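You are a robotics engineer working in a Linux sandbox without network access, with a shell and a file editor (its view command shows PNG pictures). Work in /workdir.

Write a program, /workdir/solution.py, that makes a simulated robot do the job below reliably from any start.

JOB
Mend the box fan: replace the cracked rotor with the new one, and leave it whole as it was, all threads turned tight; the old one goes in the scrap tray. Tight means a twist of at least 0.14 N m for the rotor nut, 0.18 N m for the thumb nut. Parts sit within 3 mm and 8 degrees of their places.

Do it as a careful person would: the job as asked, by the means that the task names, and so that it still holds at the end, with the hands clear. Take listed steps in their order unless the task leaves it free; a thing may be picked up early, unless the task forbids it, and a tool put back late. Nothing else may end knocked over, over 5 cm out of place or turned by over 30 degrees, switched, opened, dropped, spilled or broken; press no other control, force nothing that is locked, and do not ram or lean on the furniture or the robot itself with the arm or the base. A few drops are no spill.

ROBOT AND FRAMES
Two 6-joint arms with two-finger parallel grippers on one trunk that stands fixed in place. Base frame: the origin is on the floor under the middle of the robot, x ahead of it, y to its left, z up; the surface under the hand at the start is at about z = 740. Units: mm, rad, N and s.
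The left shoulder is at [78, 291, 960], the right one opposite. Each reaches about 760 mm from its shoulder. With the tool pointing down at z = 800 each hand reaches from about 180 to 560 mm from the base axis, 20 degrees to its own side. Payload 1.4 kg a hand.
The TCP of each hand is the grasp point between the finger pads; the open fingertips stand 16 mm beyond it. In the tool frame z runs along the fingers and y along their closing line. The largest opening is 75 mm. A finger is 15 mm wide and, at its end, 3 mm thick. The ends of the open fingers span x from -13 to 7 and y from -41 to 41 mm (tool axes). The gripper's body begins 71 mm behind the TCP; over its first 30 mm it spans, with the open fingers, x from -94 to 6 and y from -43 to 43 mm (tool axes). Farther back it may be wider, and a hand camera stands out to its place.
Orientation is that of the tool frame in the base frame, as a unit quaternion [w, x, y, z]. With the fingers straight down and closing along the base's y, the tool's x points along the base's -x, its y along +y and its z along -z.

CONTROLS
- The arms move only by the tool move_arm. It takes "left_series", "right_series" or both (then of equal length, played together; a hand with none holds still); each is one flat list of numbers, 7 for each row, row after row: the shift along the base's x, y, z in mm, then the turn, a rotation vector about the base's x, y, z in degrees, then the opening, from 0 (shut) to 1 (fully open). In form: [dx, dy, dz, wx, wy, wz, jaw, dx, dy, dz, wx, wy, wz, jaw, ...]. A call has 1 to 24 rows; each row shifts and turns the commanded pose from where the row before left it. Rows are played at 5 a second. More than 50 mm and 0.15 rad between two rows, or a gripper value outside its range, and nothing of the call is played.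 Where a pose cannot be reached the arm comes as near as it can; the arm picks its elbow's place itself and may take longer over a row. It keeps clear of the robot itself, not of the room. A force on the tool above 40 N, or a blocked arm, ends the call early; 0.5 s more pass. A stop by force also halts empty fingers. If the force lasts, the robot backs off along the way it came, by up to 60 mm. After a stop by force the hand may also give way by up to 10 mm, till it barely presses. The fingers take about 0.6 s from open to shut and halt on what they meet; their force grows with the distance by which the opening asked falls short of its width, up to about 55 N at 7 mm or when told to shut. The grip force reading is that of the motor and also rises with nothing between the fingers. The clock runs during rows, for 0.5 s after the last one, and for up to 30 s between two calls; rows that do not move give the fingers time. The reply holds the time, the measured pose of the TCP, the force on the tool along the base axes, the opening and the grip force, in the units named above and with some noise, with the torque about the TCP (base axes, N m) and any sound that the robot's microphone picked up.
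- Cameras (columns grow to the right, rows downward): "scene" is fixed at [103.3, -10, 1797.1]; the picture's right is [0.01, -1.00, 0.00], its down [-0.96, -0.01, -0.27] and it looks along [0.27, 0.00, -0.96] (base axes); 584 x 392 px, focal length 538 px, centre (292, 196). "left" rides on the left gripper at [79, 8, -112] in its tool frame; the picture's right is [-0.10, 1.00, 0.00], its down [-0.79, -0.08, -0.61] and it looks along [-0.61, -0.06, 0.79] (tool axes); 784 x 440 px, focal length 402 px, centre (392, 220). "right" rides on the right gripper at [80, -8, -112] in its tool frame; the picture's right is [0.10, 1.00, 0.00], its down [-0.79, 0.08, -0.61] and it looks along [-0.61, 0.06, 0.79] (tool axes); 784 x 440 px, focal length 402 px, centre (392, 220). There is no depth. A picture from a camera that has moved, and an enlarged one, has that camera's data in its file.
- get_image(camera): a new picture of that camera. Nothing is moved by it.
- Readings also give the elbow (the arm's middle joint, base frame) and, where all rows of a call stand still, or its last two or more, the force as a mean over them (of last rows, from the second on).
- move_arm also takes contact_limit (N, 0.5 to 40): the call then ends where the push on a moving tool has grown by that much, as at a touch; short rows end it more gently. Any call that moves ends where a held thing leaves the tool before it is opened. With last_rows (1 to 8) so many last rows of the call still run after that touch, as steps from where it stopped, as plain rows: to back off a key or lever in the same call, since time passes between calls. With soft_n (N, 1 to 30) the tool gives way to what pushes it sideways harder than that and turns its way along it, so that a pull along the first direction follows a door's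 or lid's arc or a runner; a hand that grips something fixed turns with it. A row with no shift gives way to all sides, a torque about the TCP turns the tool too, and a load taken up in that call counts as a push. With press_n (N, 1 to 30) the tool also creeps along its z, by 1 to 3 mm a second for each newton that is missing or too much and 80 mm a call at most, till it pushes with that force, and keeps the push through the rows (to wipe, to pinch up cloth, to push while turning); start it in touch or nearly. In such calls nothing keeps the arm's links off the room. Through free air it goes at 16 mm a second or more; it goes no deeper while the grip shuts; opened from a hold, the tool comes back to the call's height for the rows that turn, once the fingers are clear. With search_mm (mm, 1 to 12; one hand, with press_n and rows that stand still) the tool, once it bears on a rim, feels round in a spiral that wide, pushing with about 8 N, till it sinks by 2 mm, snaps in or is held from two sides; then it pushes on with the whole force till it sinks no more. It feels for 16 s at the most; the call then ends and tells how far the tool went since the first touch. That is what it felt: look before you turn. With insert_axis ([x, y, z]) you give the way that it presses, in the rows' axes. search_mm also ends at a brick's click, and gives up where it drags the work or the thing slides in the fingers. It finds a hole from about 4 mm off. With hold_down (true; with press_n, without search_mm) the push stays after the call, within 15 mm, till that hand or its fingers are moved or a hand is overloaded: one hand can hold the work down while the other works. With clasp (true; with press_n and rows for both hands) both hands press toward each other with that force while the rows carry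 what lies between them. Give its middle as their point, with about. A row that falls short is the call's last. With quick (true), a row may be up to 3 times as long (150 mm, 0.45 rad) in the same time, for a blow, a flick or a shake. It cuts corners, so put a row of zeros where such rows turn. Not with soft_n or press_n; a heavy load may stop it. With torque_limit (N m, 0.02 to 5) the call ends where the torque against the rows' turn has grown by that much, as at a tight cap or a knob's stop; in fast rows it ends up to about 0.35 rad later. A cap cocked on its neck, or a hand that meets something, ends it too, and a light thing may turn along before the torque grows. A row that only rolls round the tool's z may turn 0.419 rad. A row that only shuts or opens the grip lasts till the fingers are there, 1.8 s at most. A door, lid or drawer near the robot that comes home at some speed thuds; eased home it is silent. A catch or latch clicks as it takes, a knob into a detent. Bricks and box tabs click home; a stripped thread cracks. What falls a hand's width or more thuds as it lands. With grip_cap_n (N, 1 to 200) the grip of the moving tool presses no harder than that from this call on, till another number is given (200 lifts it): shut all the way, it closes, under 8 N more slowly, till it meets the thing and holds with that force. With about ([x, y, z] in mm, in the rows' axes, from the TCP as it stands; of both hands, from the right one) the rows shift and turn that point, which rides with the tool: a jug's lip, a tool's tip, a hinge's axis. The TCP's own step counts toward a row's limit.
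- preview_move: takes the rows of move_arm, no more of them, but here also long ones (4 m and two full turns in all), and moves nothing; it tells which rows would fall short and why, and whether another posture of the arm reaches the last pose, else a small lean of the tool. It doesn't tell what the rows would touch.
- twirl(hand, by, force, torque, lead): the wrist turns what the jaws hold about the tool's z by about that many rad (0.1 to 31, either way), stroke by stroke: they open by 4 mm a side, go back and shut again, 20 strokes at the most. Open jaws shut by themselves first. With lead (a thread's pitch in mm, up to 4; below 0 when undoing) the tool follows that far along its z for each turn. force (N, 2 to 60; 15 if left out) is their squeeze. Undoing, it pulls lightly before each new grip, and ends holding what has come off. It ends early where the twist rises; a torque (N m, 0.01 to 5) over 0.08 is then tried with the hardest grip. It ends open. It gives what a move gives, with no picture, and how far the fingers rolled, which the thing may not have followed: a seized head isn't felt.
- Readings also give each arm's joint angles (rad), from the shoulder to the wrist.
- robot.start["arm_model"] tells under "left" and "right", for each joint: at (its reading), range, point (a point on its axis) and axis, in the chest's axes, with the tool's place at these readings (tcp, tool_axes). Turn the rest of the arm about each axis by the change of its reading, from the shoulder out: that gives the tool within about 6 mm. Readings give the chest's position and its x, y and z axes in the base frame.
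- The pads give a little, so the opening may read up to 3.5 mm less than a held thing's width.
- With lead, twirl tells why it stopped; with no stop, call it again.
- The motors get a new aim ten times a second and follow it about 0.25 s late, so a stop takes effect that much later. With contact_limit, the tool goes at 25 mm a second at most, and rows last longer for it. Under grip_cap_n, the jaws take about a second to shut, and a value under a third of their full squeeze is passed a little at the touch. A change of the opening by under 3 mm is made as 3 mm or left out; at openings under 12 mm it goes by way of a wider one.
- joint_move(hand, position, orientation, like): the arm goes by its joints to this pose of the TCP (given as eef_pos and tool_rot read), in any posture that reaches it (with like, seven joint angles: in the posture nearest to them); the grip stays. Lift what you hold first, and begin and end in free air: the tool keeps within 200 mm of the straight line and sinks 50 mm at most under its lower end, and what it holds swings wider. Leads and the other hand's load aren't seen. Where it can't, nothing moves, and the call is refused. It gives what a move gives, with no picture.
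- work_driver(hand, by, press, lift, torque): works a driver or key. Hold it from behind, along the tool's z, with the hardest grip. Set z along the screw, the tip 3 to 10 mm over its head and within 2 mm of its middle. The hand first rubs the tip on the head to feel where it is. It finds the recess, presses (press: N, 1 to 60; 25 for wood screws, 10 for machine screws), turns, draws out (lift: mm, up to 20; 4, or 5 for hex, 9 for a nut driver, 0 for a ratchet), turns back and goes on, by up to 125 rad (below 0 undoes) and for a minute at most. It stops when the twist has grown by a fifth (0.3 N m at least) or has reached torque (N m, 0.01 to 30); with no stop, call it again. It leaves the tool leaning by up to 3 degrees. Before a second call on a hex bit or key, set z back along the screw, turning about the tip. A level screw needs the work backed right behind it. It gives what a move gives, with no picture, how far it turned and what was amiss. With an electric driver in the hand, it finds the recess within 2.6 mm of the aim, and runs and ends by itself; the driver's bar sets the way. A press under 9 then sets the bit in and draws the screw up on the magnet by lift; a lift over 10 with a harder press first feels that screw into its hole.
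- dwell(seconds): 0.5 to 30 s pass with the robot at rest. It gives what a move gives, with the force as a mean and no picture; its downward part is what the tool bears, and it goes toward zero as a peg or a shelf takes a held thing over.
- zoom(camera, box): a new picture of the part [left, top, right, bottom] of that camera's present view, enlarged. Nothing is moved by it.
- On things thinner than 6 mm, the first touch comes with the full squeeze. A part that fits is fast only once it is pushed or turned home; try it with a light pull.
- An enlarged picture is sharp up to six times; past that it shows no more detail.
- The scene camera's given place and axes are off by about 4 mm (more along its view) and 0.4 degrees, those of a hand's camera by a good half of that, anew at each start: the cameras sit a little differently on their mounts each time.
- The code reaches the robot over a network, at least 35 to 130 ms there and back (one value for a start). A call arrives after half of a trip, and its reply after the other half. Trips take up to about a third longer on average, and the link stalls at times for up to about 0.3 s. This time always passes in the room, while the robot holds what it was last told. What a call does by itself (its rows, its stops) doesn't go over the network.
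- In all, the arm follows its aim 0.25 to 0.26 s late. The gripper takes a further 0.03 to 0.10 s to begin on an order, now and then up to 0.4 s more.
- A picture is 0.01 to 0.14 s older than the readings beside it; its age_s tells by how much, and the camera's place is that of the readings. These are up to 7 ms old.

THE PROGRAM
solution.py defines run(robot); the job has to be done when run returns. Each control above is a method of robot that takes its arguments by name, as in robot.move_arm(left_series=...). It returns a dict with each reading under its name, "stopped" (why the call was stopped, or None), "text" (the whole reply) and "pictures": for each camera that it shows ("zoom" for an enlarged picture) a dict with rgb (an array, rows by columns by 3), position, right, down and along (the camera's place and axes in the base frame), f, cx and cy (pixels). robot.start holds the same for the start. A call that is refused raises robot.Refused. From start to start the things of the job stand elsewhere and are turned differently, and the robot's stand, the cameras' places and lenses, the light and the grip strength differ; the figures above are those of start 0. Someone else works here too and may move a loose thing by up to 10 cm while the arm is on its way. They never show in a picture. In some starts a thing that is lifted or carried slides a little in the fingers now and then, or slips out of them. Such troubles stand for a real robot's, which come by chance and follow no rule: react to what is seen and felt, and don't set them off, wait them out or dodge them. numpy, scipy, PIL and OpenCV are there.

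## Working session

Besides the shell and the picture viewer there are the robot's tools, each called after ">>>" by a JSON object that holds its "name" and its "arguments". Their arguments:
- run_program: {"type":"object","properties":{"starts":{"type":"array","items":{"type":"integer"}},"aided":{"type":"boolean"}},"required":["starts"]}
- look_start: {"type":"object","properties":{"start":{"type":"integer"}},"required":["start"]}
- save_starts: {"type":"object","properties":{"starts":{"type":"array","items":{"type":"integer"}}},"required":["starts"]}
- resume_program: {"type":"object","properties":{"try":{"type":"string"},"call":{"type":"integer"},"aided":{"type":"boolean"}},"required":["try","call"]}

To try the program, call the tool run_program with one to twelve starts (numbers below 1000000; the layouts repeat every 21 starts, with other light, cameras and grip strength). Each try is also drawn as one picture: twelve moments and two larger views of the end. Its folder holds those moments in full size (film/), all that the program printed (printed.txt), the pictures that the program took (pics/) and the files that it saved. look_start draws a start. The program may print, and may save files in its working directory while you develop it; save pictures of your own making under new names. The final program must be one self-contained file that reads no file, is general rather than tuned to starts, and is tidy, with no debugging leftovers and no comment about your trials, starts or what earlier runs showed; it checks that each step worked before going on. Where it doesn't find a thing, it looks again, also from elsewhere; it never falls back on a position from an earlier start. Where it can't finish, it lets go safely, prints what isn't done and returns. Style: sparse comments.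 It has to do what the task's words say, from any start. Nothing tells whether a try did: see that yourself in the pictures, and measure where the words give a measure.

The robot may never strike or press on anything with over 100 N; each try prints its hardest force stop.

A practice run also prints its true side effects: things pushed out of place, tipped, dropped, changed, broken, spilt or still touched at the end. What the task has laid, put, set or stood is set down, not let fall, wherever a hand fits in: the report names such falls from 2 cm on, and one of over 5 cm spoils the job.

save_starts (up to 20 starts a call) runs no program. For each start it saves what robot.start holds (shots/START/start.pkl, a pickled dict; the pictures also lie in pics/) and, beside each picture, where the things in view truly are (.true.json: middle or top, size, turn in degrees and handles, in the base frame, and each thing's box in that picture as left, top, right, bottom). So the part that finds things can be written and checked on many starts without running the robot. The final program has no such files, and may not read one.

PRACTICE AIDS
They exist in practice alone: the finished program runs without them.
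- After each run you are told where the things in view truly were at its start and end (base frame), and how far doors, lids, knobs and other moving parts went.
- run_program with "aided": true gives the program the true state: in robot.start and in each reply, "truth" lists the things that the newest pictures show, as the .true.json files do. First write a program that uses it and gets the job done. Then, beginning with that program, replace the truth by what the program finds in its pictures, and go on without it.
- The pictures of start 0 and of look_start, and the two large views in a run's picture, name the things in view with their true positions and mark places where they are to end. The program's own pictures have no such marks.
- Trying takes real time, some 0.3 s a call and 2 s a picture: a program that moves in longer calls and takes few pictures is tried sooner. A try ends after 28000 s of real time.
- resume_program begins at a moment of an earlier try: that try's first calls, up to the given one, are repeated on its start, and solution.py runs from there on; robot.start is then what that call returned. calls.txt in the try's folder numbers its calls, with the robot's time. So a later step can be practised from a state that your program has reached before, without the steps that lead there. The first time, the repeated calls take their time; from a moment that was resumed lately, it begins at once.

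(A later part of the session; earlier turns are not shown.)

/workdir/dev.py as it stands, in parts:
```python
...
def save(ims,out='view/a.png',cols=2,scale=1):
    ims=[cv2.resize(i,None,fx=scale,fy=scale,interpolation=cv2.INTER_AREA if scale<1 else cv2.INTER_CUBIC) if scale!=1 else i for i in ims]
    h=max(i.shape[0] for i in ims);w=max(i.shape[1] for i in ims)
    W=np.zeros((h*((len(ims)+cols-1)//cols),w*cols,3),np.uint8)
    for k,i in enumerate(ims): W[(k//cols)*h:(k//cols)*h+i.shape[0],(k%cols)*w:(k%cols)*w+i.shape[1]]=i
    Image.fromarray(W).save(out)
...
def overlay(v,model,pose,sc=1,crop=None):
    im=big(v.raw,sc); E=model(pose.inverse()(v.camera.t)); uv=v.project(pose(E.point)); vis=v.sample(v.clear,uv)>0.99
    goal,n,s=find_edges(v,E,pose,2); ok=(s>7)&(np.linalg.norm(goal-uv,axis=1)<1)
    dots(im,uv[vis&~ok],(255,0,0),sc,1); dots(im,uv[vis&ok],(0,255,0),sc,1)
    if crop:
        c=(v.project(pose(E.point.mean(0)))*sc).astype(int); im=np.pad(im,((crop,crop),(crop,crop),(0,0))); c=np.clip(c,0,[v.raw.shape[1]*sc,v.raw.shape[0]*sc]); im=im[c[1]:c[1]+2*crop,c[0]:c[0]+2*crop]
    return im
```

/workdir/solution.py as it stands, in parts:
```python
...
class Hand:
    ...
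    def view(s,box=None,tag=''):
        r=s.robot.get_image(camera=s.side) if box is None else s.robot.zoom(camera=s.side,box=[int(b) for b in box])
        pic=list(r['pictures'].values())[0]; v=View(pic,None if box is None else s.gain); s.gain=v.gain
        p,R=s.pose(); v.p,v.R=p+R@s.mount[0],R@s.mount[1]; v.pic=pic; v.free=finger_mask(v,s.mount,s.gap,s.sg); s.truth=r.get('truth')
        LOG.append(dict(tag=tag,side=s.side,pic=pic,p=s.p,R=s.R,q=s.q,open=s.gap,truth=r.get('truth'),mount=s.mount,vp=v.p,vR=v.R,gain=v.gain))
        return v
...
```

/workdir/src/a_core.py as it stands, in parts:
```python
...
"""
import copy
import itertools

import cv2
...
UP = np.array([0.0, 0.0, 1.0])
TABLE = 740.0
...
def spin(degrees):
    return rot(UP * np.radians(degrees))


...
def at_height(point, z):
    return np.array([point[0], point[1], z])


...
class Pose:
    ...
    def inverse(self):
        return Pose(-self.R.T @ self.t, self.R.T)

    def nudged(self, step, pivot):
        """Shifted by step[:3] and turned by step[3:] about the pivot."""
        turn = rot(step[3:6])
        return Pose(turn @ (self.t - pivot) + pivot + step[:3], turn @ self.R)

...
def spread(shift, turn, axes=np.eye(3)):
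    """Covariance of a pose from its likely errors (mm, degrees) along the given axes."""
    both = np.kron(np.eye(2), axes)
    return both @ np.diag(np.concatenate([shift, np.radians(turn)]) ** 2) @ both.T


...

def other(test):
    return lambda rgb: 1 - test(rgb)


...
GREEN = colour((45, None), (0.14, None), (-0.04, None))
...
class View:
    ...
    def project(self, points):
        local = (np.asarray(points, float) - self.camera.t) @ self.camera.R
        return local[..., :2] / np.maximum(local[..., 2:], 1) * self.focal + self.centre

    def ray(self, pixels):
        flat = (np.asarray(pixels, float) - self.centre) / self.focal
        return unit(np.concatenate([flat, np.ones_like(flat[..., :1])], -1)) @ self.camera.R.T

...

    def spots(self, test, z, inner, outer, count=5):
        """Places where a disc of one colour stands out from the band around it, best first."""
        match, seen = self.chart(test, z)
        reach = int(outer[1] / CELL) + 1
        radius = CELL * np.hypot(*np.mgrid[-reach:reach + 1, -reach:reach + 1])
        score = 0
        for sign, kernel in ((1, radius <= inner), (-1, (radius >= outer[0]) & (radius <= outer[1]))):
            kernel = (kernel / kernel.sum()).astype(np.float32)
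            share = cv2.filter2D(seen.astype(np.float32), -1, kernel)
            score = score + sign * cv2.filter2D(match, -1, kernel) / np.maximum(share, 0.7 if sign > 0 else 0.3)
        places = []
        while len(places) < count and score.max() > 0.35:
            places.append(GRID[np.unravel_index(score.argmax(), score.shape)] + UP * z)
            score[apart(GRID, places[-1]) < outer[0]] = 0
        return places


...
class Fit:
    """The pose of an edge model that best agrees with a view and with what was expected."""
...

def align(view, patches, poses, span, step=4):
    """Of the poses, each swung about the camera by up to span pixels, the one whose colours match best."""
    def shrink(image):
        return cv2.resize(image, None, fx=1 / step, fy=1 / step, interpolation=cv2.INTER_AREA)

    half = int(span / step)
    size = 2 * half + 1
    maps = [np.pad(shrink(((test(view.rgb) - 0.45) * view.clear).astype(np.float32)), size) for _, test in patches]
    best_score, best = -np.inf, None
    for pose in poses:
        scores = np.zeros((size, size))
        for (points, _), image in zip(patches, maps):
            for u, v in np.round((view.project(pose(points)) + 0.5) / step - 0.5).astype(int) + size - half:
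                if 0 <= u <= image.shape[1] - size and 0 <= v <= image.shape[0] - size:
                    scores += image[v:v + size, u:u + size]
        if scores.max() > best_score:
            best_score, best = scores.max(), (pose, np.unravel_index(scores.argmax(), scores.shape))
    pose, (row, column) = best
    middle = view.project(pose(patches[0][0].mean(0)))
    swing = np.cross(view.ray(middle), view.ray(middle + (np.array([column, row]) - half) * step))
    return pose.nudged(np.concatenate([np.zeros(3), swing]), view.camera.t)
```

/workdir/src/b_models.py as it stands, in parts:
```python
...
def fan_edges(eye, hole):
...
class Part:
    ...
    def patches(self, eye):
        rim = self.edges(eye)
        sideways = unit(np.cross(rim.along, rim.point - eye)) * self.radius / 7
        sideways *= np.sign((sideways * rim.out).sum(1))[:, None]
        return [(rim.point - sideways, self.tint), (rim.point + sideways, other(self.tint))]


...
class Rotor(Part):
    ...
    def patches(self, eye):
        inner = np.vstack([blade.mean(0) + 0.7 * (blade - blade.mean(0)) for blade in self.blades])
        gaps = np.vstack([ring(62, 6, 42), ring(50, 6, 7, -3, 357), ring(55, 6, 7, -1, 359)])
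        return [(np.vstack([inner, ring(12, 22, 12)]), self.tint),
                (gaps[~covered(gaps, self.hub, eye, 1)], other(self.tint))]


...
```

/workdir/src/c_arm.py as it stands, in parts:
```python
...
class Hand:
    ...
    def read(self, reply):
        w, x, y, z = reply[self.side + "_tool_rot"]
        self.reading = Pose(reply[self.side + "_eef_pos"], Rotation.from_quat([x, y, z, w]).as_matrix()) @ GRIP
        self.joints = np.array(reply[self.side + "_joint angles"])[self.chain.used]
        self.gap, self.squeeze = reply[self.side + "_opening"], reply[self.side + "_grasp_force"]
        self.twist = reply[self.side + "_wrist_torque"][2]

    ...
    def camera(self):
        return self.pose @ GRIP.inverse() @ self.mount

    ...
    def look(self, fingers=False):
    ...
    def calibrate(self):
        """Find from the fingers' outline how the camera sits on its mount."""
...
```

```bash
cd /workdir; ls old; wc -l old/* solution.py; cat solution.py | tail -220
```

```text
arm0.py
arm1.py
exp.py
exp_base.py
v0.py
  107 old/arm0.py
   69 old/arm1.py
   36 old/exp.py
   37 old/exp_base.py
  231 old/v0.py
  443 solution.py
  923 total
        return p,R@s.R,np.vstack([np.cross(ax,p-pt).T,ax.T]),pt
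    def inverse(s,p,R,q):
        q=np.array(q,float)
        for _ in range(40):
            p1,R1,J,_=s.forward(q); e=np.concatenate([p-p1,200*Rot.from_matrix(R@R1.T).as_rotvec()]); J=J*[[1],[1],[1],[200],[200],[200]]
            if np.linalg.norm(e)<0.05: break
            d=np.linalg.solve(J.T@J+25*np.eye(6),J.T@e); q=q+d/max(1,np.abs(d).max()/0.4)
        return q,np.linalg.norm(e)
import pickle, os
np.set_printoptions(precision=2, suppress=True, linewidth=170)
LOG=[]
def quat(q): return Rot.from_quat([q[1],q[2],q[3],q[0]]).as_matrix()
def rotvec(R): return Rot.from_matrix(R).as_rotvec()
def down(yaw): return rot(UP*np.radians(yaw))@np.diag([-1.,1,-1])
def yaw_of(R): return np.degrees(np.arctan2(-R[1,0],-R[0,0]))
class Hand:
    PLAY=np.radians([0.2,0.12,0.15,0.15,0.15,0.2])
    def __init__(s,robot,side):
        s.robot,s.side,s.sg=robot,side,1 if side=='left' else -1
        s.chain=Chain(robot.start,side); s.mount=nominal_mount(s.sg)
        s.x=np.zeros(24); s.P=np.diag(np.concatenate([np.radians([1.5,1.5,1.5,2.5,2,3]),[8,8,4],[1,1,1],np.radians([.3]*6),s.PLAY])**2)
        s.read(robot.start); s.seen_q=s.q; s.cp,s.cR=s.p.copy(),s.R.copy(); s.jaw=1.0
    def read(s,r):
        s.last=r; k=s.side+'_'
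        s.p=np.array(r[k+'eef_pos']); s.R=quat(r[k+'tool_rot']); s.q=np.array(r[k+'joint angles'])[s.chain.use]
        s.F=np.array(r[k+'wrist_force']); s.T=np.array(r[k+'wrist_torque']); s.gap=r[k+'opening']; s.gf=r[k+'grasp_force']
        return r
    def error(s,q):
        x=s.x; dq=q-[0.7,0.7,1.3,1.1,1.57,0.5]; keep=np.exp(-np.abs(q-s.seen_q)/0.25)
        p0,R0,_,_=s.chain.forward(q); p1,R1,J,_=s.chain.forward(q+x[:6]+x[12:18]*dq+x[18:]*keep)
        H=np.hstack([J,np.eye(6,3),np.vstack([R1,np.zeros((3,3))]),J*dq,J])
        return p1-p0+x[6:9]+R1@x[9:12],R1@R0.T,H,keep
    def pose(s):
        dp,dR,_,_=s.error(s.q); return s.p+dp,dR@s.R
    def learn(s,p,R,cov):
        keep=s.error(s.q)[3]; k=np.concatenate([np.ones(18),keep])
        s.x*=k; s.P=s.P*np.outer(k,k); s.P[18:,18:]+=np.diag((1.1-keep**2)*s.PLAY**2); s.seen_q=s.q
        x0=s.x.copy()
        for _ in range(3):
            H=s.error(s.q)[2]; p1,R1=s.pose(); e=np.concatenate([p-p1,rotvec(R@R1.T)])
            K=s.P@H.T@np.linalg.inv(H@s.P@H.T+cov); s.x=x0+K@(e+H@(s.x-x0))
        s.P=s.P-K@H@s.P
    def reading_for(s,p,R):
        q,pr,Rr=s.q,p,R
        for _ in range(3):
            q,miss=s.chain.inverse(pr,Rr,q); dp,dR,_,_=s.error(q); pr,Rr=p-dp,dR.T@R
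        return pr,Rr,q
    def shift(s,d,w=np.zeros(3),step=40,turn=8,hold=0,**kw):
        d=np.array(d,float); w=np.degrees(w)
        n=int(max(1,np.ceil(np.linalg.norm(d)/step),np.ceil(np.linalg.norm(w)/turn)))
        rows=[[*d/n,*w/n,s.jaw]]*n+[[0]*6+[s.jaw]]*hold
        for i in range(0,len(rows),24):
            r=s.read(s.robot.move_arm(**{s.side+'_series':[float(x) for row in rows[i:i+24] for x in row]},**kw))
            if r['stopped']: break
        s.cp=s.cp+d; s.cR=rot(np.radians(w))@s.cR
        if r['stopped'] or 'press_n' in kw or 'soft_n' in kw: s.cp,s.cR=s.p.copy(),s.R.copy()
        return r
    def move(s,p,R,gap=None,**kw):
        if gap is not None: s.jaw=gap/75
        pr,Rr,_=s.reading_for(np.array(p,float),R)
        return s.shift(pr-s.cp,rotvec(Rr@s.cR.T),**kw)
    def settle(s,p,R,tol=0.7,tries=4):
        for _ in range(tries):
            p1,R1=s.pose(); e=p-p1; w=rotvec(R@R1.T)
            if np.linalg.norm(e)<tol and np.linalg.norm(w)<0.012: break
            s.shift(0.8*e,0.8*w)
    def grip(s,gap,**kw):
        s.jaw=gap/75; return s.shift([0,0,0],**kw)
    def view(s,box=None,tag=''):
        r=s.robot.get_image(camera=s.side) if box is None else s.robot.zoom(camera=s.side,box=[int(b) for b in box])
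        pic=list(r['pictures'].values())[0]; v=View(pic,None if box is None else s.gain); s.gain=v.gain
        p,R=s.pose(); v.p,v.R=p+R@s.mount[0],R@s.mount[1]; v.pic=pic; v.free=finger_mask(v,s.mount,s.gap,s.sg); s.truth=r.get('truth')
        LOG.append(dict(tag=tag,side=s.side,pic=pic,p=s.p,R=s.R,q=s.q,open=s.gap,truth=r.get('truth'),mount=s.mount,vp=v.p,vR=v.R,gain=v.gain))
        return v
    def calibrate(s):
        p,R,F=fit_mount(s.view(tag='fingers').pic,s.gap,s.sg); s.mount=p,R; print('mount',p,F['good'])
    def sight(s,c,nuts,guard,span=0,tag='fan'):
        v=s.view(tag=tag); p0,R0=s.pose(); v.p=v.p-c
        F=fit_fan(v,v.free,nuts,guard,span); v.p=v.p+c
        R=v.R@s.mount[1].T; p=v.p-R@s.mount[0]; LOG[-1].update(vp=v.p,vR=v.R,nuts=list(nuts),guard=guard,c=c)
        arm=p-c-[0,0,790]; A=np.zeros((6,6)); A[:3,3:]=A[3:,:3]=np.eye(3); A[:3,:3]=np.cross(np.eye(3),arm).T
        s.learn(p,R,A@F['cov']@A.T)
        print('   sight',s.side,'at',p-c,'innov',p-p0,np.degrees(rotvec(R@R0.T)),'tilt',np.degrees(R[:2,2]),F['good'],len(F['r']))
        return v
    def show(s,tag=''):
        p,R=s.pose()
        print(tag,'t',s.last['t'],'p',p,'yaw %.1f'%yaw_of(R),'tilt',np.degrees(R[:2,2]),'err',s.p-s.cp,'F',s.F,'T',s.T,'gap',s.gap,'gf',s.gf,'stop',s.last['stopped'],extra(s.last))
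def extra(r):
    return [l for l in r['text'].split('\n') if not l.startswith(('left_','right_','t:','chest'))]
def dump(): pickle.dump(LOG,open('log.pkl','wb'))
def thing(T,name): return [np.array(t['centre']) for t in T if t['name']==name and 'centre' in t]
def tell(T,*names): print('   truth',[(t['name'],t['centre'],t['yaw'],t['tilt']) for t in T if t['name'] in names and 'centre' in t])
def scene(robot,X,half):
    P=robot.start['pictures'].get('scene') or pickle.load(open('/workdir/shots/8/start.pkl','rb'))['pictures']['scene']; d=np.array(X)-P['position']; z=d@P['along']; u=np.array([P['cx']+P['f']*(d@P['right'])/z,P['cy']+P['f']*(d@P['down'])/z])
    w=max(half*P['f']/z,49); h=w*392/584
    return robot.zoom(camera='scene',box=[int(u[0]-w),int(u[1]-h),int(u[0]+w),int(u[1]+h)])
def follow(s,poses,**kw):
    rows=[]; q=s.q
    for p,R in poses:
        pr,Rr=p,R
        for _ in range(2):
            q,miss=s.chain.inverse(pr,Rr,q); dp,dR,_,_=s.error(q); pr,Rr=p-dp,dR.T@R
        d,w=pr-s.cp,np.degrees(rotvec(Rr@s.cR.T)); n=int(max(1,np.ceil(np.linalg.norm(d)/45),np.ceil(np.linalg.norm(w)/(24 if kw.get('quick') else 8.5))))
        rows+=[[*d/n,*w/n,s.jaw]]*n; s.cp,s.cR=pr,Rr
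    for i in range(0,len(rows),24):
        r=s.read(s.robot.move_arm(**{s.side+'_series':[float(x) for row in rows[i:i+24] for x in row]},**kw))
        if r['stopped']: s.cp,s.cR=s.p.copy(),s.R.copy(); break
    return r
Hand.follow=follow
def arc(s,p,y0,y1,dz=0,step=8,**kw):
    n=int(np.ceil(abs(y1-y0)/step))
    return s.follow([(p+UP*dz*k/n,down(y0+(y1-y0)*k/n)) for k in range(1,n+1)],**kw)
Hand.arc=arc
def nuttruth(r,n,name='thumb nut'):
    return [(t['centre'],t['yaw'],t['tilt']) for t in r['truth'] if t['name']==name and np.linalg.norm(np.array(t['centre'][:2])-n[:2])<40]
GRIP=np.array([-1.5,0,10.])
def aim(yaw,pitch): return rot(UP*np.radians(yaw))@rot([0,-np.radians(pitch),0])@np.diag([-1.,1,-1])
def solve(s,g,R,q=None):
    p=g-R@GRIP; pr,Rr=p,R; q=s.q if q is None else q
    for _ in range(2):
        q,miss=s.chain.inverse(pr,Rr,q); dp,dR,_,_=s.error(q); pr,Rr=p-dp,dR.T@R
    q,miss=s.chain.inverse(pr,Rr,q)
    ok=miss<0.5 and q[2]>0.45 and (q>s.chain.lim[:,0]+0.06).all() and (q<s.chain.lim[:,1]-0.06).all()
    return pr,Rr,q,ok
Hand.solve=solve
def bearing(s,g): d=g-s.chain.point[0]; return np.degrees(np.arctan2(d[1],d[0]))
Hand.bearing=bearing
def sweep(s,g,pitch):
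    mid=s.bearing(g); out=[]
    _,_,q0,ok=s.solve(g,aim(mid,pitch),s.chain.at)
    if not ok: return mid,mid
    for sg in (-1,1):
        q=q0; a=0
        while a<108:
            _,_,q,ok=s.solve(g,aim(mid+sg*(a+6),pitch),q)
            if not ok: break
            a+=6
        out.append(mid+sg*a)
    return out
Hand.sweep=sweep
def play(s,steps,sync=0.4,**kw):
    rows=[]; q=s.q; quick=kw.get('quick')
    for st in steps:
        if np.isscalar(st): s.jaw=st/75; rows.append([0]*6+[s.jaw]); continue
        if st is None: rows.append([0]*6+[s.jaw]); continue
        pr,Rr,q,ok=s.solve(*st,q)
        d,w=pr-s.cp,np.degrees(rotvec(Rr@s.cR.T)); n=int(max(1,np.ceil(np.linalg.norm(d)/45),np.ceil(np.linalg.norm(w)/(25 if quick else 8.5))))
        rows+=[[*d/n,*w/n,s.jaw]]*n; s.cp,s.cR=pr,Rr
    for i in range(0,len(rows),24):
        r=s.read(s.robot.move_arm(**{s.side+'_series':[float(x) for row in rows[i:i+24] for x in row]},**kw))
        if r['stopped'] or 'out of reach' in r['text']: s.cp,s.cR=s.p.copy(),s.R.copy(); print('  STOP',extra(r)); break
    s.lag=s.p-s.cp
    s.cp=s.cp+sync*(s.p-s.cp); s.cR=rot(sync*rotvec(s.R@s.cR.T))@s.cR
    return r
Hand.play=play
def where(s): p,R=s.pose(); return p+R@GRIP,R
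Hand.where=where
def go(s,g,yaw,pitch,gap=None,step=40,**kw):
    if gap is not None: s.jaw=gap/75
    g0,R0=s.where(); y0=yaw_of(R0); y0+=360*np.round((s.bearing(g0)-y0)/360); p0=np.degrees(np.arcsin(-R0[2,0])); g=np.array(g,float)
    n=int(max(1,np.ceil(np.linalg.norm(g-g0)/step),np.ceil(np.hypot(yaw-y0,pitch-p0)/(20 if kw.get('quick') else 7.5))))
    return s.play([(g0+(g-g0)*k/n,aim(y0+(yaw-y0)*k/n,p0+(pitch-p0)*k/n)) for k in range(1,n+1)],**kw)
Hand.go=go
def home(s,g,R,tol=0.7,tries=3):
    for _ in range(tries):
        g1,R1=s.where()
        if np.linalg.norm(g-g1)<tol and np.linalg.norm(rotvec(R@R1.T))<0.012: break
        s.cp,s.cR=s.p.copy(),s.R.copy(); s.play([(g1+0.9*(g-g1),R)])
Hand.home=home
def turn(g,y0,y1,pitch,dz=0,step=20):
    n=int(np.ceil(abs(y1-y0)/step)); return [(g+UP*dz*k/n,aim(y0+(y1-y0)*k/n,pitch)) for k in range(1,n+1)]
import time
T0=time.time()
def say(s,tag,ref=0):
    g,R=s.where(); print(tag,'t %.0f/%.0f'%(s.last['t'],time.time()-T0),'g',g-ref,'yaw %.1f'%yaw_of(R),'lag',s.lag,'F',s.F,'T',s.T,'gap',s.gap,'gf',s.gf,s.last['stopped'] or '')
Hand.say=say
def keep(hands,name):
    pickle.dump({h.side:{k:getattr(h,k) for k in ('x','P','seen_q','mount','cp','cR','jaw')} for h in hands},open(name+'.pkl','wb'))
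def restore(hands,path):
    D=pickle.load(open(path,'rb'))
    for h in hands: h.__dict__.update(D[h.side])
import json,glob
def shot_truth(n): return json.load(open(glob.glob('/workdir/shots/%d/pics/*right.true.json'%n)[0]))['things']
def tr(h,*names): return [(t['centre'],t['yaw'],t['tilt']) for t in h.last['truth'] if t['name'] in names and 'centre' in t]
def run(robot):
  try:
    h=Hand(robot,'right'); restore([h],'/workdir/runs/018_start8/s0.pkl'); h.cp,h.cR=h.p.copy(),h.R.copy()
    c=thing(shot_truth(8),'box fan case')[0]*[1,1,0]
    mid=h.bearing(c); pitch=15
    h.play([42],sync=0); h.play([42]); h.go(c+[0,0,850],mid,pitch,50); h.sight(c,[],False,20)
    s=np.array([249,-374,0.]); h.go(s+[0,0,860],mid,pitch); h.view(tag='g'); h.go(s+[0,0,800],mid,pitch); h.view(tag='g')
    h.go(s+[0,0,775],mid,pitch); h.view(tag='g'); h.view([294,60,490,170],tag='z')
    g=s+[-2.5,0,751.5]; h.go(g,mid,pitch,step=8); h.home(g,aim(mid,pitch)); h.view(tag='g'); h.play([22]); h.go(s+[0,0,860],mid,pitch); h.view(tag='held'); h.go(c+[0,0,860],mid,pitch)
    h.sight(c,[],False,20,'held'); g=c+[0.7,-0.5,813.2]; h.go(g+UP*22,mid,pitch); h.sight(c,[],False,0,'held'); h.home(g+UP*22,aim(mid,pitch)); print(tr(h,'wire guard','box fan case'))
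    t=np.array(tr(h,'wire guard')[0][0])-tr(h,'box fan case')[0][0]; g[:2]-=t[:2]; h.home(g+UP*20,aim(mid,pitch)); h.sight(c,[],False,0,'held'); print(tr(h,'wire guard','box fan case')); keep([h],'s0')
    for dz in (16,13,10,6,2,0,-1):
        h.go(g+UP*dz,mid,pitch,step=3,contact_limit=10,sync=0); h.say('down',g); print(tr(h,'wire guard','box fan case'))
        if h.last['stopped']: return
    h.play([50]); h.go(g+UP*40,mid,pitch); h.sight(c,[],True); print(tr(h,'wire guard','box fan case'))
    s=np.array([306,-243,0.]); h.go(s+[0,0,855],0,pitch,42); h.view(tag='n'); h.go(s+[0,0,780],0,pitch); h.view(tag='n'); h.view([294,60,490,170],tag='z')
    g=s+[-1,0,753]; h.go(g,0,pitch,step=8); h.home(g,aim(0,pitch)); h.view(tag='n'); h.view([294,100,490,210],tag='z'); h.play([20]); h.go(s+[0,0,850],0,pitch); h.view([294,100,490,210],tag='z')
    n=c+[57.7,-57.5,0]; mid=h.bearing(n); h.go(n+[0,0,850],mid,pitch); h.sight(c,[],True,20); g=n+[0,0,823]; h.home(g+UP*12,aim(mid,pitch)); h.view([294,100,490,210],tag='z'); print(nuttruth(h.last,n),tr(h,'box fan case'))
    for dz in (6,3,0,-1):
        h.go(g+UP*dz,mid,pitch,step=3,contact_limit=10,sync=0); h.say('down',g); print(nuttruth(h.last,n))
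        if h.last['stopped']: return
    y0,y1=h.sweep(g,pitch); done=mid-y0
    h.play(turn(g,mid,y0,pitch,-0.3,22)+[None,35]+turn(g,y0,y1,pitch,0,22),quick=True,sync=0); g=g-UP*0.3
    for i in range(9):
        dz=-(y1-y0)/360
        h.play([20]+turn(g,y1,y0,pitch,dz,22)+[None,35]+turn(g+UP*dz,y0,y1,pitch,0,22),quick=True,sync=0.3)
        g=g+UP*dz; done+=y1-y0
        print('lag',h.lag,done,nuttruth(h.last,n))
        if i%3==0: h.sight(c,[],True); h.view([294,100,490,210],tag='z')
    keep([h],'s1'); cur=y1; h.play([20],sync=0); k=0
    for i in range(26):
        h.play(turn(g,cur,cur-8,pitch,0,8),sync=0); cur-=8; done+=8
        print('%.0f T %.2f lag %.1f nut %s gf %.0f'%(done,h.T[2],np.degrees(rotvec(h.R@h.cR.T))[2],nuttruth(h.last,n)[0][1],h.gf),[e for e in extra(h.last) if 'joints' not in e] or '')
        k+=h.T[2]>0.3
        if k>7: break
  finally: dump()
```

View /workdir/start0/pics/000_scene.png

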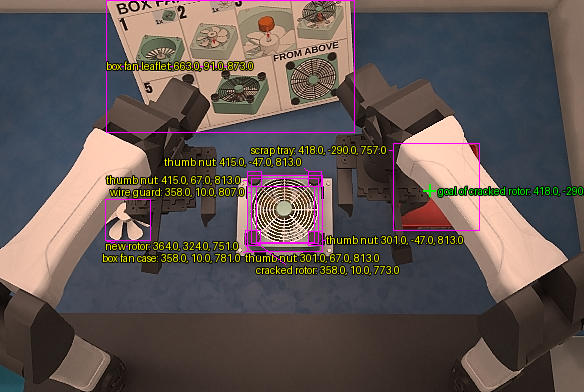

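```bash
cd /workdir; for r in 017 018 019; do echo == $r; head -c 3000 runs/${r}_start8/printed.txt; done; cat shots/8/pics/*right.true.json | head -c 2500; cat t3.py
```

```text
== 017
grip t 575/13 g [-0.91  0.42 -0.16] yaw 90.2 lag [-0.82  0.51 -0.09] F [-0.3 -0.2  2. ] T [ 0.    0.03 -0.01] gap 26.2 gf 34.8 
   sight right at [ -3.74  -0.87 832.3 ] innov [-0.24  1.41  0.67] [ 0.04 -0.07  0.19] tilt [12.17  8.77] 185 197
[([359.0, -91.0, 810.0], 98.0, 2), ([359.0, -90.0, 781.0], -90.0, 0)]
down t 581/29 g [ 0.26 -0.54  7.67] yaw 35.0 lag [ 0.24 -0.5  -0.31] F [0.1 0.  1. ] T [0.01 0.05 0.  ] gap 26.2 gf 34.7 
[([359.0, -91.0, 806.0], 98.0, 2), ([359.0, -90.0, 781.0], -90.0, 0)]
down t 582/30 g [ 0.04 -0.54  4.97] yaw 35.0 lag [ 0.04 -0.49 -0.01] F [-0.1  0.4  1.7] T [-0.01  0.    0.01] gap 26.2 gf 35.4 
[([359.0, -91.0, 803.0], 98.0, 2), ([359.0, -90.0, 781.0], -90.0, 0)]
down t 583/33 g [0.52 0.31 2.29] yaw 35.0 lag [0.55 0.31 0.29] F [-2.4 -1.6  2.2] T [-0.04 -0.03 -0.03] gap 26.2 gf 35.6 
[([359.0, -90.0, 801.0], 98.0, 2), ([359.0, -90.0, 781.0], -90.0, 0)]
down t 584/35 g [-0.81  1.26 -0.66] yaw 34.9 lag [-0.75  1.21 -0.71] F [2.1 0.7 4.6] T [0.12 0.13 0.02] gap 25.8 gf 34.4 
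[([359.0, -90.0, 798.0], 98.0, 0), ([359.0, -90.0, 781.0], -90.0, 0)]
down t 585/37 g [-0.49  0.76 -0.65] yaw 34.8 lag [-0.44  0.72  0.29] F [2.2 1.7 4.7] T [ 0.1   0.13 -0.01] gap 25.8 gf 34.7 
[([359.0, -90.0, 798.0], 98.0, 0), ([359.0, -90.0, 781.0], -90.0, 0)]
down t 585/40 g [-1.1   1.48 -0.96] yaw 35.2 lag [-1.04  1.42  0.99] F [2.2 1.  6. ] T [ 0.09  0.16 -0.05] gap 25.8 gf 34.4 
[([359.0, -90.0, 798.0], 98.0, 0), ([359.0, -90.0, 781.0], -90.0, 0)]
   108.0632631462555 [([359.0, -90.0, 798.0], -10.0, 0)]
turn t 593/58 g [-1.86  1.11 -0.88] yaw -72.4 lag [-1.74  1.05 -0.91] F [-5.7 -2.6  0.7] T [ 0.13 -0.19  0.03] gap 26.2 gf 39.1 
   324.0632631462555 [([359.0, -90.0, 797.0], 135.0, 0), ([359.0, -91.0, 782.0], -90.0, 0)]
turn t 599/67 g [-1.32  1.39 -0.49] yaw -72.5 lag [-1.24  1.35 -0.51] F [-1.2  1.4 -0.4] T [ 0.07 -0.14  0.07] gap 26.2 gf 35.5 
   540.0632631462555 [([359.0, -90.0, 797.0], -81.0, 1), ([359.0, -90.0, 782.0], -90.0, 1)]
turn t 605/78 g [-1.33  1.88 -0.19] yaw -72.9 lag [-1.24  1.85 -0.2 ] F [1.5 2.6 0.4] T [ 0.1  -0.23  0.02] gap 26.2 gf 39.2 
   756.0632631462555 [([359.0, -90.0, 796.0], 64.0, 0), ([359.0, -90.0, 782.0], -90.0, 0)]
turn t 611/87 g [-2.6   3.22  0.04] yaw -72.6 lag [-2.54  3.05 -0.  ] F [-5.  -1.3 -0.2] T [ 0.1  -0.11  0.03] gap 25.8 gf 39.2 
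   972.0632631462555 [([359.0, -90.0, 796.0], -149.0, 0), ([359.0, -90.0, 782.0], -90.0, 0)]
turn t 617/96 g [-2.46  3.76  0.54] yaw -72.8 lag [-2.44  3.56  0.5 ] F [-0.6  6.6  1.1] T [-0.04 -0.25  0.03] gap 26.5 gf 35.1 
   1188.0632631462554 [([359.0, -91.0, 795.0], 15.0, 0), ([358.0, -91.0, 782.0], -90.0, 0)]
turn t 624/106 g [-3.05  5.05  0.24] yaw -72.5 lag [-2.94  4.86  0.2 ] F [-4.8  2.5  2.3] T [ 0.02 -0.29  0.04] gap 25.8 gf 39.1 
   1404.0632631462554 [([359.0, -91.0, 794.0], -171.0, 0), ([359.0, -91.0, 782.0], -90.0, 0)]
turn t 629/115 g [-3.76  6.71  0.67] yaw -72.9 lag [-3.64  6.46  0.6 ] F [-8.1  1.3  2.4] T [ 0.08 -0.27  0.06] gap 25.5 gf 34.0 
   1620.063== 018
free t 602/37 g [ 1.76 -1.13 -0.09] yaw 142.7 lag [ 1.81 -1.17 -0.21] F [-2.7 -1.2  0.4] T [-0.04 -0.01 -0.02] gap 37.1 gf 0.1 
lag [ 0.01 -0.47 -0.81] [ 0.28  0.07 -0.19] 756.0 [([359.0, -90.0, 796.0], 65.0, 0)]
lag [ 0.11 -0.17  0.59] [ 0.14 -0.   -0.18] 972.0 [([359.0, -90.0, 795.0], -150.0, 0)]
lag [ 0.31 -0.07  0.09] [ 0.15 -0.02 -0.03] 1188.0 [([359.0, -90.0, 794.0], -4.0, 0)]
lag [ 1.11 -0.77 -0.21] [ 0.14 -0.   -0.18] 1404.0 [([359.0, -90.0, 794.0], 141.0, 0)]
lag [ 0.81 -1.27  0.59] [ 0.17  0.11 -0.17] 1620.0 [([359.0, -90.0, 793.0], -74.0, 0)]
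lag [ 0.61 -0.27  0.39] [-0.15  0.21 -0.14] 1836.0 [([359.0, -90.0, 793.0], 72.0, 0)]
lag [0.61 0.23 0.29] [-0.01  0.28 -0.14] 2052.0 [([359.0, -91.0, 792.0], -144.0, 0)]
   sight right at [  5.54  -1.34 803.88] innov [ 0.99  0.86 -0.1 ] [-0.09 -0.34 -0.43] tilt [-11.72   8.92] 196 203
2060 T 0.08 lag 0.5 nut -150.0 case -90.0 
2068 T 0.07 lag 0.2 nut -159.0 case -90.0 
2076 T 0.08 lag 0.5 nut -166.0 case -91.0 
2084 T 0.08 lag 0.4 nut -175.0 case -91.0 
2092 T 0.04 lag 0.5 nut 177.0 case -91.0 
2100 T 0.07 lag 0.3 nut 169.0 case -91.0 
2108 T 0.08 lag 0.4 nut 161.0 case -91.0 
2116 T 0.05 lag 0.6 nut 154.0 case -91.0 
2124 T 0.10 lag 0.5 nut 146.0 case -91.0 
2132 T 0.11 lag 0.7 nut 138.0 case -91.0 
2140 T 0.08 lag 0.5 nut 130.0 case -91.0 
2148 T 0.12 lag 0.7 nut 122.0 case -91.0 
2156 T 0.20 lag 1.0 nut 114.0 case -91.0 
2164 T 0.27 lag 1.4 nut 107.0 case -91.0 
2172 T 0.30 lag 1.4 nut 99.0 case -91.0 
2180 T 0.52 lag 3.2 nut 95.0 case -91.0 
2188 T 0.70 lag 4.0 nut 95.0 case -91.0 
2196 T 0.57 lag 2.9 nut 95.0 case -91.0 
2204 T 0.39 lag 2.5 nut 95.0 case -91.0 
2212 T 0.76 lag 3.8 nut 95.0 case -91.0 
2220 T 0.70 lag 3.4 nut 95.0 case -91.0 
2228 T 0.52 lag 2.9 nut 95.0 case -91.0 
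2236 T 0.69 lag 3.1 nut 95.0 case -91.0 
2244 T 0.51 lag 2.9 nut 95.0 case -91.0 
2252 T 0.56 lag 2.8 nut 95.0 case -91.0 
2260 T 0.63 lag 3.1 nut 95.0 case -91.0 
2268 T 0.62 lag 3.0 nut 95.0 case -91.0 
  STOP ["right hand out of reach, approached as far as the arm can: row 1 (row 1: the arm can't take that pose from this posture; short by 0.0 mm and 0.052 rad)", "right joints allow a turn about the tool's z of: [0.175, -4.014]"]
  STOP ['right hand out of reach, approached as far as the arm can: row 2 (row 2: joint 6 at its end (1 is at the shoulder); short by 1.0 mm and 0.07 rad)', "right joints allow a turn about the tool's z of: [0.0, -4.189]"]
2276 T 0.45 lag 0.0 nut 95.0 case -91.0 ['right hand out of reach, approached as far as the arm can: row 2 (row 2: joint 6 at its end (1 is at the shoulder); short by 1.0 mm and 0.07 rad)']
  STOP ['right hand out of reach, approached as far as the arm can: row 1 (row 1: joint 6 at its end (1 is at the shoulder); short by 1.0 mm and 0.14 rad)', "right joints allow a turn about the tool's z of: [0.0, -4.189]"]
2284 T 0.58 lag 0.0 nut 95.0 case -91.0 ['right hand out of reach, approached as far as the arm can: row 1 (row 1: joint 6 at its end (1 is at the shoulder); sho== 019
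   sight right at [ -2.34  -3.39 859.52] innov [-0.03 -0.32 -0.47] [-0.53  0.24  0.5 ] tilt [12.51  7.61] 167 184
  STOP ["right hand out of reach, approached as far as the arm can: row 3 (row 3: the arm would meet the robot's body; short by 7.0 mm and 0.0 rad)", "right joints allow a turn about the tool's z of: [0.0, -1.047]"]
  STOP ["right hand out of reach, approached as far as the arm can: row 1 (row 1: the arm would meet the robot's body; short by 6.0 mm and 0.017 rad)", "right joints allow a turn about the tool's z of: [0.0, -1.047]"]
  STOP ["right hand out of reach, approached as far as the arm can: row 1 (row 1: the arm would meet the robot's body; short by 6.0 mm and 0.017 rad)", "right joints allow a turn about the tool's z of: [0.0, -1.047]"]
  STOP ["right hand out of reach, approached as far as the arm can: row 1 (row 1: the arm would meet the robot's body; short by 5.0 mm and 0.017 rad)", "right joints allow a turn about the tool's z of: [0.0, -1.047]"]
   sight right at [ -2.39  -0.83 868.75] innov [-0.63  0.51  0.87] [-0.23  0.11  0.24] tilt [12.01  8.52] 115 154
   sight right at [ -2.03  -1.31 845.29] innov [0.42 0.68 0.36] [-0.59 -0.19 -0.38] tilt [12.26  8.01] 121 165
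[([357.0, -92.0, 823.0], -93.0, 1), ([358.0, -90.0, 781.0], -91.0, 0)]
   sight right at [ -1.02  -1.64 843.56] innov [-0.01  0.38  0.3 ] [-0.5  -0.2  -0.21] tilt [12.44  7.9 ] 130 167
[([359.0, -92.0, 822.0], -94.0, 0), ([358.0, -90.0, 781.0], -91.0, 0)]
  STOP ["right joints allow a turn about the tool's z of: [2.094, -2.094]", "stopped in row 2 (right hand): the force on the tool changed by as much as was asked; the commanded pose now lies on the row's line, as far along as the tool got"]
down t 678/101 g [ 0.86 -1.41 21.23] yaw 35.1 lag [0. 0. 0.] F [-3.1 -1.7  0.6] T [-0.12 -0.1  -0.04] gap 27.9 gf 57.0 stopped in row 2 (right hand): the force on the tool changed by as much as was asked; the commanded pose now lies on the row's line, as far along as the tool got
[([359.0, -92.0, 822.0], -94.0, 0), ([358.0, -90.0, 781.0], -91.0, 0)]
{"time_s": 0.0, "things": [{"name": "new rotor", "centre": [370.0, 128.0, 751.0], "size": [114.0, 114.0, 22.0], "yaw": -102.0, "tilt": 0, "foot_top_z": [740.0, 762.0], "box": [600, 81, 710, 179]}, {"name": "wire guard", "centre": [358.0, -90.0, 807.0], "size": [131.0, 131.0, 14.0], "yaw": -90.0, "tilt": 0, "foot_top_z": [799.0, 814.0], "box": [396, 69, 550, 196]}, {"name": "rotor nut", "centre": [358.0, -90.0, 792.0], "size": [27.0, 27.0, 15.0], "yaw": -90.0, "tilt": 0, "foot_top_z": [784.0, 799.0], "box": [452, 117, 480, 137]}, {"name": "thumb nut", "centre": [301.0, -33.0, 813.0], "size": [25.0, 25.0, 20.0], "yaw": -90.0, "tilt": 0, "foot_top_z": [803.0, 823.0], "box": [536, 68, 572, 104]}, {"name": "thumb nut", "centre": [415.0, -33.0, 813.0], "size": [25.0, 25.0, 20.0], "yaw": -90.0, "tilt": 0, "foot_top_z": [803.0, 823.0], "box": [507, 186, 534, 214]}, {"name": "thumb nut", "centre": [301.0, -147.0, 813.0], "size": [25.0, 25.0, 20.0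], "yaw": -90.0, "tilt": 0, "foot_top_z": [803.0, 823.0], "box": [399, 62, 433, 98]}, {"name": "thumb nut", "centre": [415.0, -147.0, 813.0], "size": [25.0, 25.0, 20.0], "yaw": -90.0, "tilt": 0, "foot_top_z": [803.0, 823.0], "box": [391, 183, 419, 211]}, {"name": "cracked rotor", "centre": [358.0, -90.0, 773.0], "size": [114.0, 114.0, 22.0], "yaw": -90.0, "tilt": 0, "foot_top_z": [762.0, 784.0], "box": [407, 71, 521, 174]}, {"name": "scrap tray", "top": [418.0, -390.0, 744.0], "size": [160.0, 160.0], "yaw": -90.0}, {"name": "box fan case", "centre": [358.0, -90.0, 781.0], "size": [140.0, 140.0, 67.0], "yaw": -90.0, "tilt": 0, "foot_top_z": [748.0, 815.0], "box": [389, 41, 562, 201]}, {"name": "scrap tray", "centre": [418.0, -390.0, 757.0], "size": [170.0, 170.0, 35.0], "yaw": -90.0, "tilt": 0, "foot_top_z": [740.0, 775.0], "box": [43, 73, 262, 235]}, {"name": "box fan leaflet", "centre": [629.0, 19.0, 873.0], "size": [420.0, 193.0, 265.0], "yaw": -86.0, "tilt": 0, "foot_top_z": [740.0, 1005.0], "box": [356, 238, 736, 440]}]}from dev import *
import time
class R: pass
r=R(); r.start=pickle.load(open('shots/0/start.pkl','rb'))
for side in ('left','right'):
    h=Hand(r,side); s=h.mirror
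    print(side,h.chain.points[0],h.pose.t,tool_yaw(h.pose))
    for p,y,pi in (((340,s*120,940),-s*15,-8),((330,s*330,940),0,-8),((400,s*250,960),-s*35,0),((330,s*120,940),-s*15,0),((330,s*330,940),0,0),((300,s*150,940),-s*15,-5),((270,s*430,930),0,15),((400,s*400,930),s*10,5)):
        t=time.time(); print(p,y,pi,h.solve(aim(p,y,pi))[1:],time.time()-t)
t=time.time(); print(h.sweep(np.array([415,-33,825.]),15),time.time()-t)
for n in range(21):
    T=json.load(open(glob.glob('shots/%d/pics/*right.true.json'%n)[0]))['things']+json.load(open(glob.glob('shots/%d/pics/*left.true.json'%n)[0]))['things']+json.load(open(glob.glob('shots/%d/pics/*scene.true.json'%n)[0]))['things']
    D={t['name']:t for t in T if 'centre' in t}
    print(n,*[(k[-7:],D[k]['centre'][:2],D[k]['yaw']) for k in ('box fan case','new rotor','box fan leaflet') if k in D])
```

View /workdir/start0/pics/000_left.png

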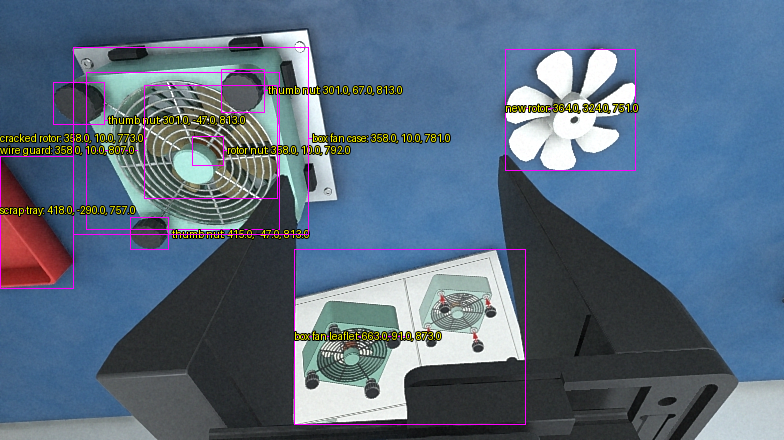

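```bash
cd /workdir; python - <<'EOF'
s=open('src/a_core.py').read()
old=s[s.index('def align('):]
new='''def align(view, patches, poses, span, step=4):
    """Of the poses, each swung about the camera by up to span pixels, the one whose colours match best."""
    half = int(span / step)
    size = 2 * half + 1
    small = cv2.resize(view.rgb, None, fx=2 / step, fy=2 / step, interpolation=cv2.INTER_AREA)
    maps, best_score, best = {}, -np.inf, None
    for pose in poses:
        scores = np.zeros((size, size))
        for points, test in patches(pose.inverse()(view.camera.t)):
            if test not in maps:
                match = cv2.resize(test(small) - 0.45, None, fx=0.5, fy=0.5, interpolation=cv2.INTER_AREA)
                maps[test] = np.pad(match * cv2.resize(view.clear, match.shape[::-1]), size)
            image = maps[test]
            for u, v in np.round((view.project(pose(points)) + 0.5) / step - 0.5).astype(int) + size - half:
                if 0 <= u <= image.shape[1] - size and 0 <= v <= image.shape[0] - size:
                    scores += image[v:v + size, u:u + size]
        if scores.max() > best_score:
            best_score, best = scores.max(), (pose, np.unravel_index(scores.argmax(), scores.shape))
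    pose, (row, column) = best
    middle = view.project(pose.t)
    swing = np.cross(view.ray(middle), view.ray(middle + (np.array([column, row]) - half) * step))
    return pose.nudged(np.concatenate([np.zeros(3), swing]), view.camera.t)
'''
s=s.replace(old,new)
s=s.replace('''def other(test):''','''@functools.lru_cache(None)
def other(test):''').replace("import copy\n","import copy\nimport functools\n")
open('src/a_core.py','w').write(s)
EOF
cat > t4.py <<'EOF'
from dev import *
import time
class Rb:
    def __init__(s,n): s.start=pickle.load(open('shots/%d/start.pkl'%n,'rb'))
    def get_image(s,camera): return s.start
def truth(n):
    T=[]
    for c in ('left','right','scene'): T+=json.load(open(glob.glob('shots/%d/pics/*%s.true.json'%(n,c))[0]))['things']
    return {t['name']:t for t in T if 'centre' in t}
def find_fan(view,pivot):
    best=None
    for place in view.spots(GREEN,TABLE+CASE_TOP,85,(110,140),3,0.2):
        poses=[Pose(at_height(place,TABLE),spin(y)) for y in range(-90,90,10)]
        rough=align(view,fan_patches,poses,48)
        fit=Fit(view,lambda e:fan_edges(e,False),rough,spread([15,15,15],[5,5,8]),rough.t,reaches=(12,8,5,3,2,2))
        if best is None or fit.good>best.good: best=fit
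    return best
if __name__=='__main__':
  ims=[]
  for n in range(int(sys.argv[1]),int(sys.argv[2])):
    r=Rb(n); T=truth(n)
    for side in ('left','right'):
        h=Hand(r,side); t=time.time(); ok=h.calibrate(); v=h.look(); v.raw=r.start['pictures'][side]['rgb']
        f=find_fan(v,h.pose.t)
        if f is None: print(n,side,ok,'none'); ims.append(v.raw); continue
        p=f.pose.nudged(np.r_[0,0,0,np.cross(f.pose.R[:,2],UP)],h.pose.t)
        print(n,side,ok,f.good,f.visible,'%.2f'%f.share,p.t-np.array(T['box fan case']['centre'])*[1,1,0]-UP*TABLE,'yaw %.1f tilt %.1f'%(p.yaw,f.pose.tilt),'%.1fs'%(time.time()-t))
        if f.share<0.7: ims.append(overlay(v,lambda e:fan_edges(e,False),f.pose))
  if ims: save(ims[:12],cols=3,scale=0.66)
EOF
python - <<'EOF'
s=open('/workdir/src/a_core.py').read()
s=s.replace("def spots(self, test, z, inner, outer, count=5):","def spots(self, test, z, inner, outer, count=5, least=0.35):").replace("score.max() > 0.35","score.max() > least")
open('/workdir/src/a_core.py','w').write(s)
EOF
python t4.py 0 21
```

```text
0 left True 192 226 0.85 [-6.1  -6.08 -1.22] yaw -1.9 tilt 2.9 0.5s
0 right True 211 257 0.82 [ 2.48 -0.28 -2.3 ] yaw -0.7 tilt 1.3 0.5s
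1 left True 171 200 0.85 [-10.59  -5.16  -2.04] yaw -3.2 tilt 2.3 0.3s
1 right True 128 142 0.90 [-8.57 16.62 -1.8 ] yaw 2.1 tilt 4.0 0.3s
2 left True 166 208 0.80 [-2.99 -4.12 -0.25] yaw -2.0 tilt 0.8 0.3s
2 right True 197 229 0.86 [-0.63 -2.14 -2.29] yaw 0.2 tilt 1.9 0.3s
3 left True 198 248 0.80 [-4.37 -0.13  0.14] yaw -1.7 tilt 2.9 0.3s
3 right True 192 228 0.84 [10.43 -5.33 -2.99] yaw -3.5 tilt 1.9 0.5s
4 left True 154 194 0.79 [-0.35 -6.98 -0.34] yaw 0.4 tilt 3.5 0.3s
4 right True 169 215 0.79 [ 0.69  1.84 -1.42] yaw -0.1 tilt 2.3 0.3s
5 left True 198 235 0.84 [ 5.92 12.31 -0.06] yaw 2.8 tilt 1.4 0.5s
5 right True 200 238 0.84 [  7.24 -10.95  -2.57] yaw -4.8 tilt 1.3 0.4s
6 left True 187 243 0.77 [-6.32 -5.58 -1.59] yaw -4.2 tilt 1.2 0.5s
6 right True 206 249 0.83 [ 1.56 -3.21 -1.89] yaw -0.1 tilt 1.0 0.5s
7 left True 188 229 0.82 [-7.25 -2.81 -0.78] yaw -2.9 tilt 3.0 0.4s
7 right True 176 214 0.82 [  5.28 -12.53  -1.47] yaw -1.8 tilt 2.0 0.5s
8 left True 205 239 0.86 [ 3.36 -4.41  0.3 ] yaw 2.2 tilt 3.0 0.5s
8 right True 208 256 0.81 [-2.86 -0.83 -2.77] yaw 2.5 tilt 1.6 0.5s
9 left True 206 245 0.84 [ 5.51  9.73 -0.98] yaw 0.9 tilt 2.1 0.4s
9 right True 141 178 0.79 [ 0.11 -2.7  -1.38] yaw 0.2 tilt 1.2 0.5s
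10 left True 199 246 0.81 [-3.55 -1.55 -0.7 ] yaw -1.2 tilt 1.8 0.3s
10 right True 214 248 0.86 [ 5.8   0.24 -1.81] yaw -2.3 tilt 1.7 0.5s
11 left True 186 228 0.82 [ 2.65  0.58 -0.79] yaw 1.5 tilt 1.5 0.3s
11 right True 174 203 0.86 [-8.1  13.73 -0.73] yaw 1.6 tilt 5.1 0.3s
12 left True 197 246 0.80 [10.01  0.64 -1.81] yaw 5.1 tilt 2.7 0.4s
12 right True 181 207 0.87 [-7.65  5.39 -1.43] yaw 2.6 tilt 1.5 0.5s
13 left True 199 242 0.82 [-8.48 -7.02  0.15] yaw -4.0 tilt 1.0 0.4s
13 right True 175 217 0.81 [-1.39 -0.31 -1.53] yaw 0.5 tilt 1.7 0.6s
14 left True 222 254 0.87 [-2.02  6.04 -0.63] yaw -0.7 tilt 5.6 0.4s
14 right True 163 195 0.84 [ 4.88  1.24 -2.34] yaw -1.7 tilt 2.6 0.4s
15 left True 22 132 0.17 [-56.11  74.1   -7.5 ] yaw -26.4 tilt 4.0 0.4s
15 right True 172 215 0.80 [ 4.58 -8.52 -2.19] yaw -2.0 tilt 0.6 0.3s
16 left True 199 244 0.82 [-2.22 -3.32 -0.17] yaw -0.9 tilt 2.0 0.5s
16 right True 202 244 0.83 [ 2.24  3.46 -1.64] yaw -2.6 tilt 4.2 0.3s
17 left True 204 247 0.83 [ 5.36  7.99 -2.7 ] yaw 4.4 tilt 3.2 0.5s
17 right True 150 181 0.83 [-4.87  4.67 -1.44] yaw 1.8 tilt 0.5 0.3s
18 left True 155 189 0.82 [-4.43 -9.33 -0.95] yaw 0.5 tilt 4.4 0.4s
18 right True 194 236 0.82 [ 0.86 -4.17 -3.14] yaw -0.8 tilt 0.4 0.4s
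19 left True 211 258 0.82 [-4.79  0.92 -1.86] yaw -1.3 tilt 1.7 0.4s
19 right True 203 245 0.83 [-0.25 -3.96 -1.6 ] yaw 1.1 tilt 1.1 0.5s
20 left True 192 221 0.87 [ 3.17 -0.63 -0.28] yaw 1.8 tilt 3.4 0.4s
20 right True 187 221 0.85 [-1.15 -3.99 -0.9 ] yaw 0.5 tilt 2.5 0.3s
```

```bash
cd /workdir; ls runs/019_start8 runs/019_start8/pics | head -50; head -c 1200 runs/019_start8/calls.txt; tail -n 5 runs/019_start8/calls.txt | cut -c1-200; df -h . | tail -1; du -sh runs
```

```text
runs/019_start8:
calls.txt
film
film.png
log.pkl
pics
printed.txt
s0.pkl
solution.py

runs/019_start8/pics:
430_right.json
430_right.png
432_right.json
432_right.png
434_right.json
434_right.png
436_right.json
436_right.png
437_zoom.json
437_zoom.png
442_right.json
442_right.png
445_right.json
445_right.png
447_right.json
447_right.png
449_right.json
449_right.png
454_right.json
454_right.png
1 2.9 s move_arm
2 2.9 s get_image
3 5.0 s move_arm
4 5.1 s get_image
5 8.4 s move_arm
6 8.4 s get_image
7 9.6 s move_arm
8 12.8 s move_arm
9 15.0 s move_arm
10 15.1 s get_image
11 16.1 s move_arm
12 18.2 s move_arm
13 20.9 s move_arm
14 20.9 s get_image
15 22.3 s move_arm
16 22.3 s get_image
17 23.2 s move_arm
18 24.3 s move_arm
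19 26.3 s move_arm
20 29.5 s move_arm
21 35.3 s move_arm
22 41.2 s move_arm
23 47.1 s move_arm
24 52.9 s move_arm
25 58.8 s move_arm
26 64.6 s move_arm
27 70.4 s move_arm
28 76.3 s move_arm
29 82.1 s move_arm
30 87.9 s move_arm
31 91.4 s move_arm
32 92.5 s move_arm
33 92.6 s get_image
34 92.7 s zoom
35 94.1 s move_arm
36 95.3 s move_arm
37 96.3 s move_arm
38 97.3 s move_arm
39 98.1 s move_arm
40 98.1 s get_image
41 99.2 s move_arm
42 101.2 s move_arm
43 101.3 s get_image
44 102.7 s move_arm
45 102.7 s get_image
46 103.6 s move_arm
47 104.3 s move_arm
48 105.1 s move_arm
49 107.1 s move_arm
50 110.3 s move_arm
51 116.1 s move_arm
52 122.0 s move_arm
53 127.9 s move_arm
54 133.7 s move_arm
55 139.5 s move_arm
56 145.4 s move_arm
57 151.0 s move_arm
58 156.8 s move_arm
59 162.7 s move_arm
60 168.5 s move_arm
61 171.9 s move_arm
62 173.1 s move_arm
63 173.2 s 392 675.4 s move_arm
393 676.2 s move_arm
394 676.9 s move_arm
395 677.0 s get_image
396 678.4 s move_arm
/dev/vda        252G  2.1G   80G   3% /
493M	runs
```

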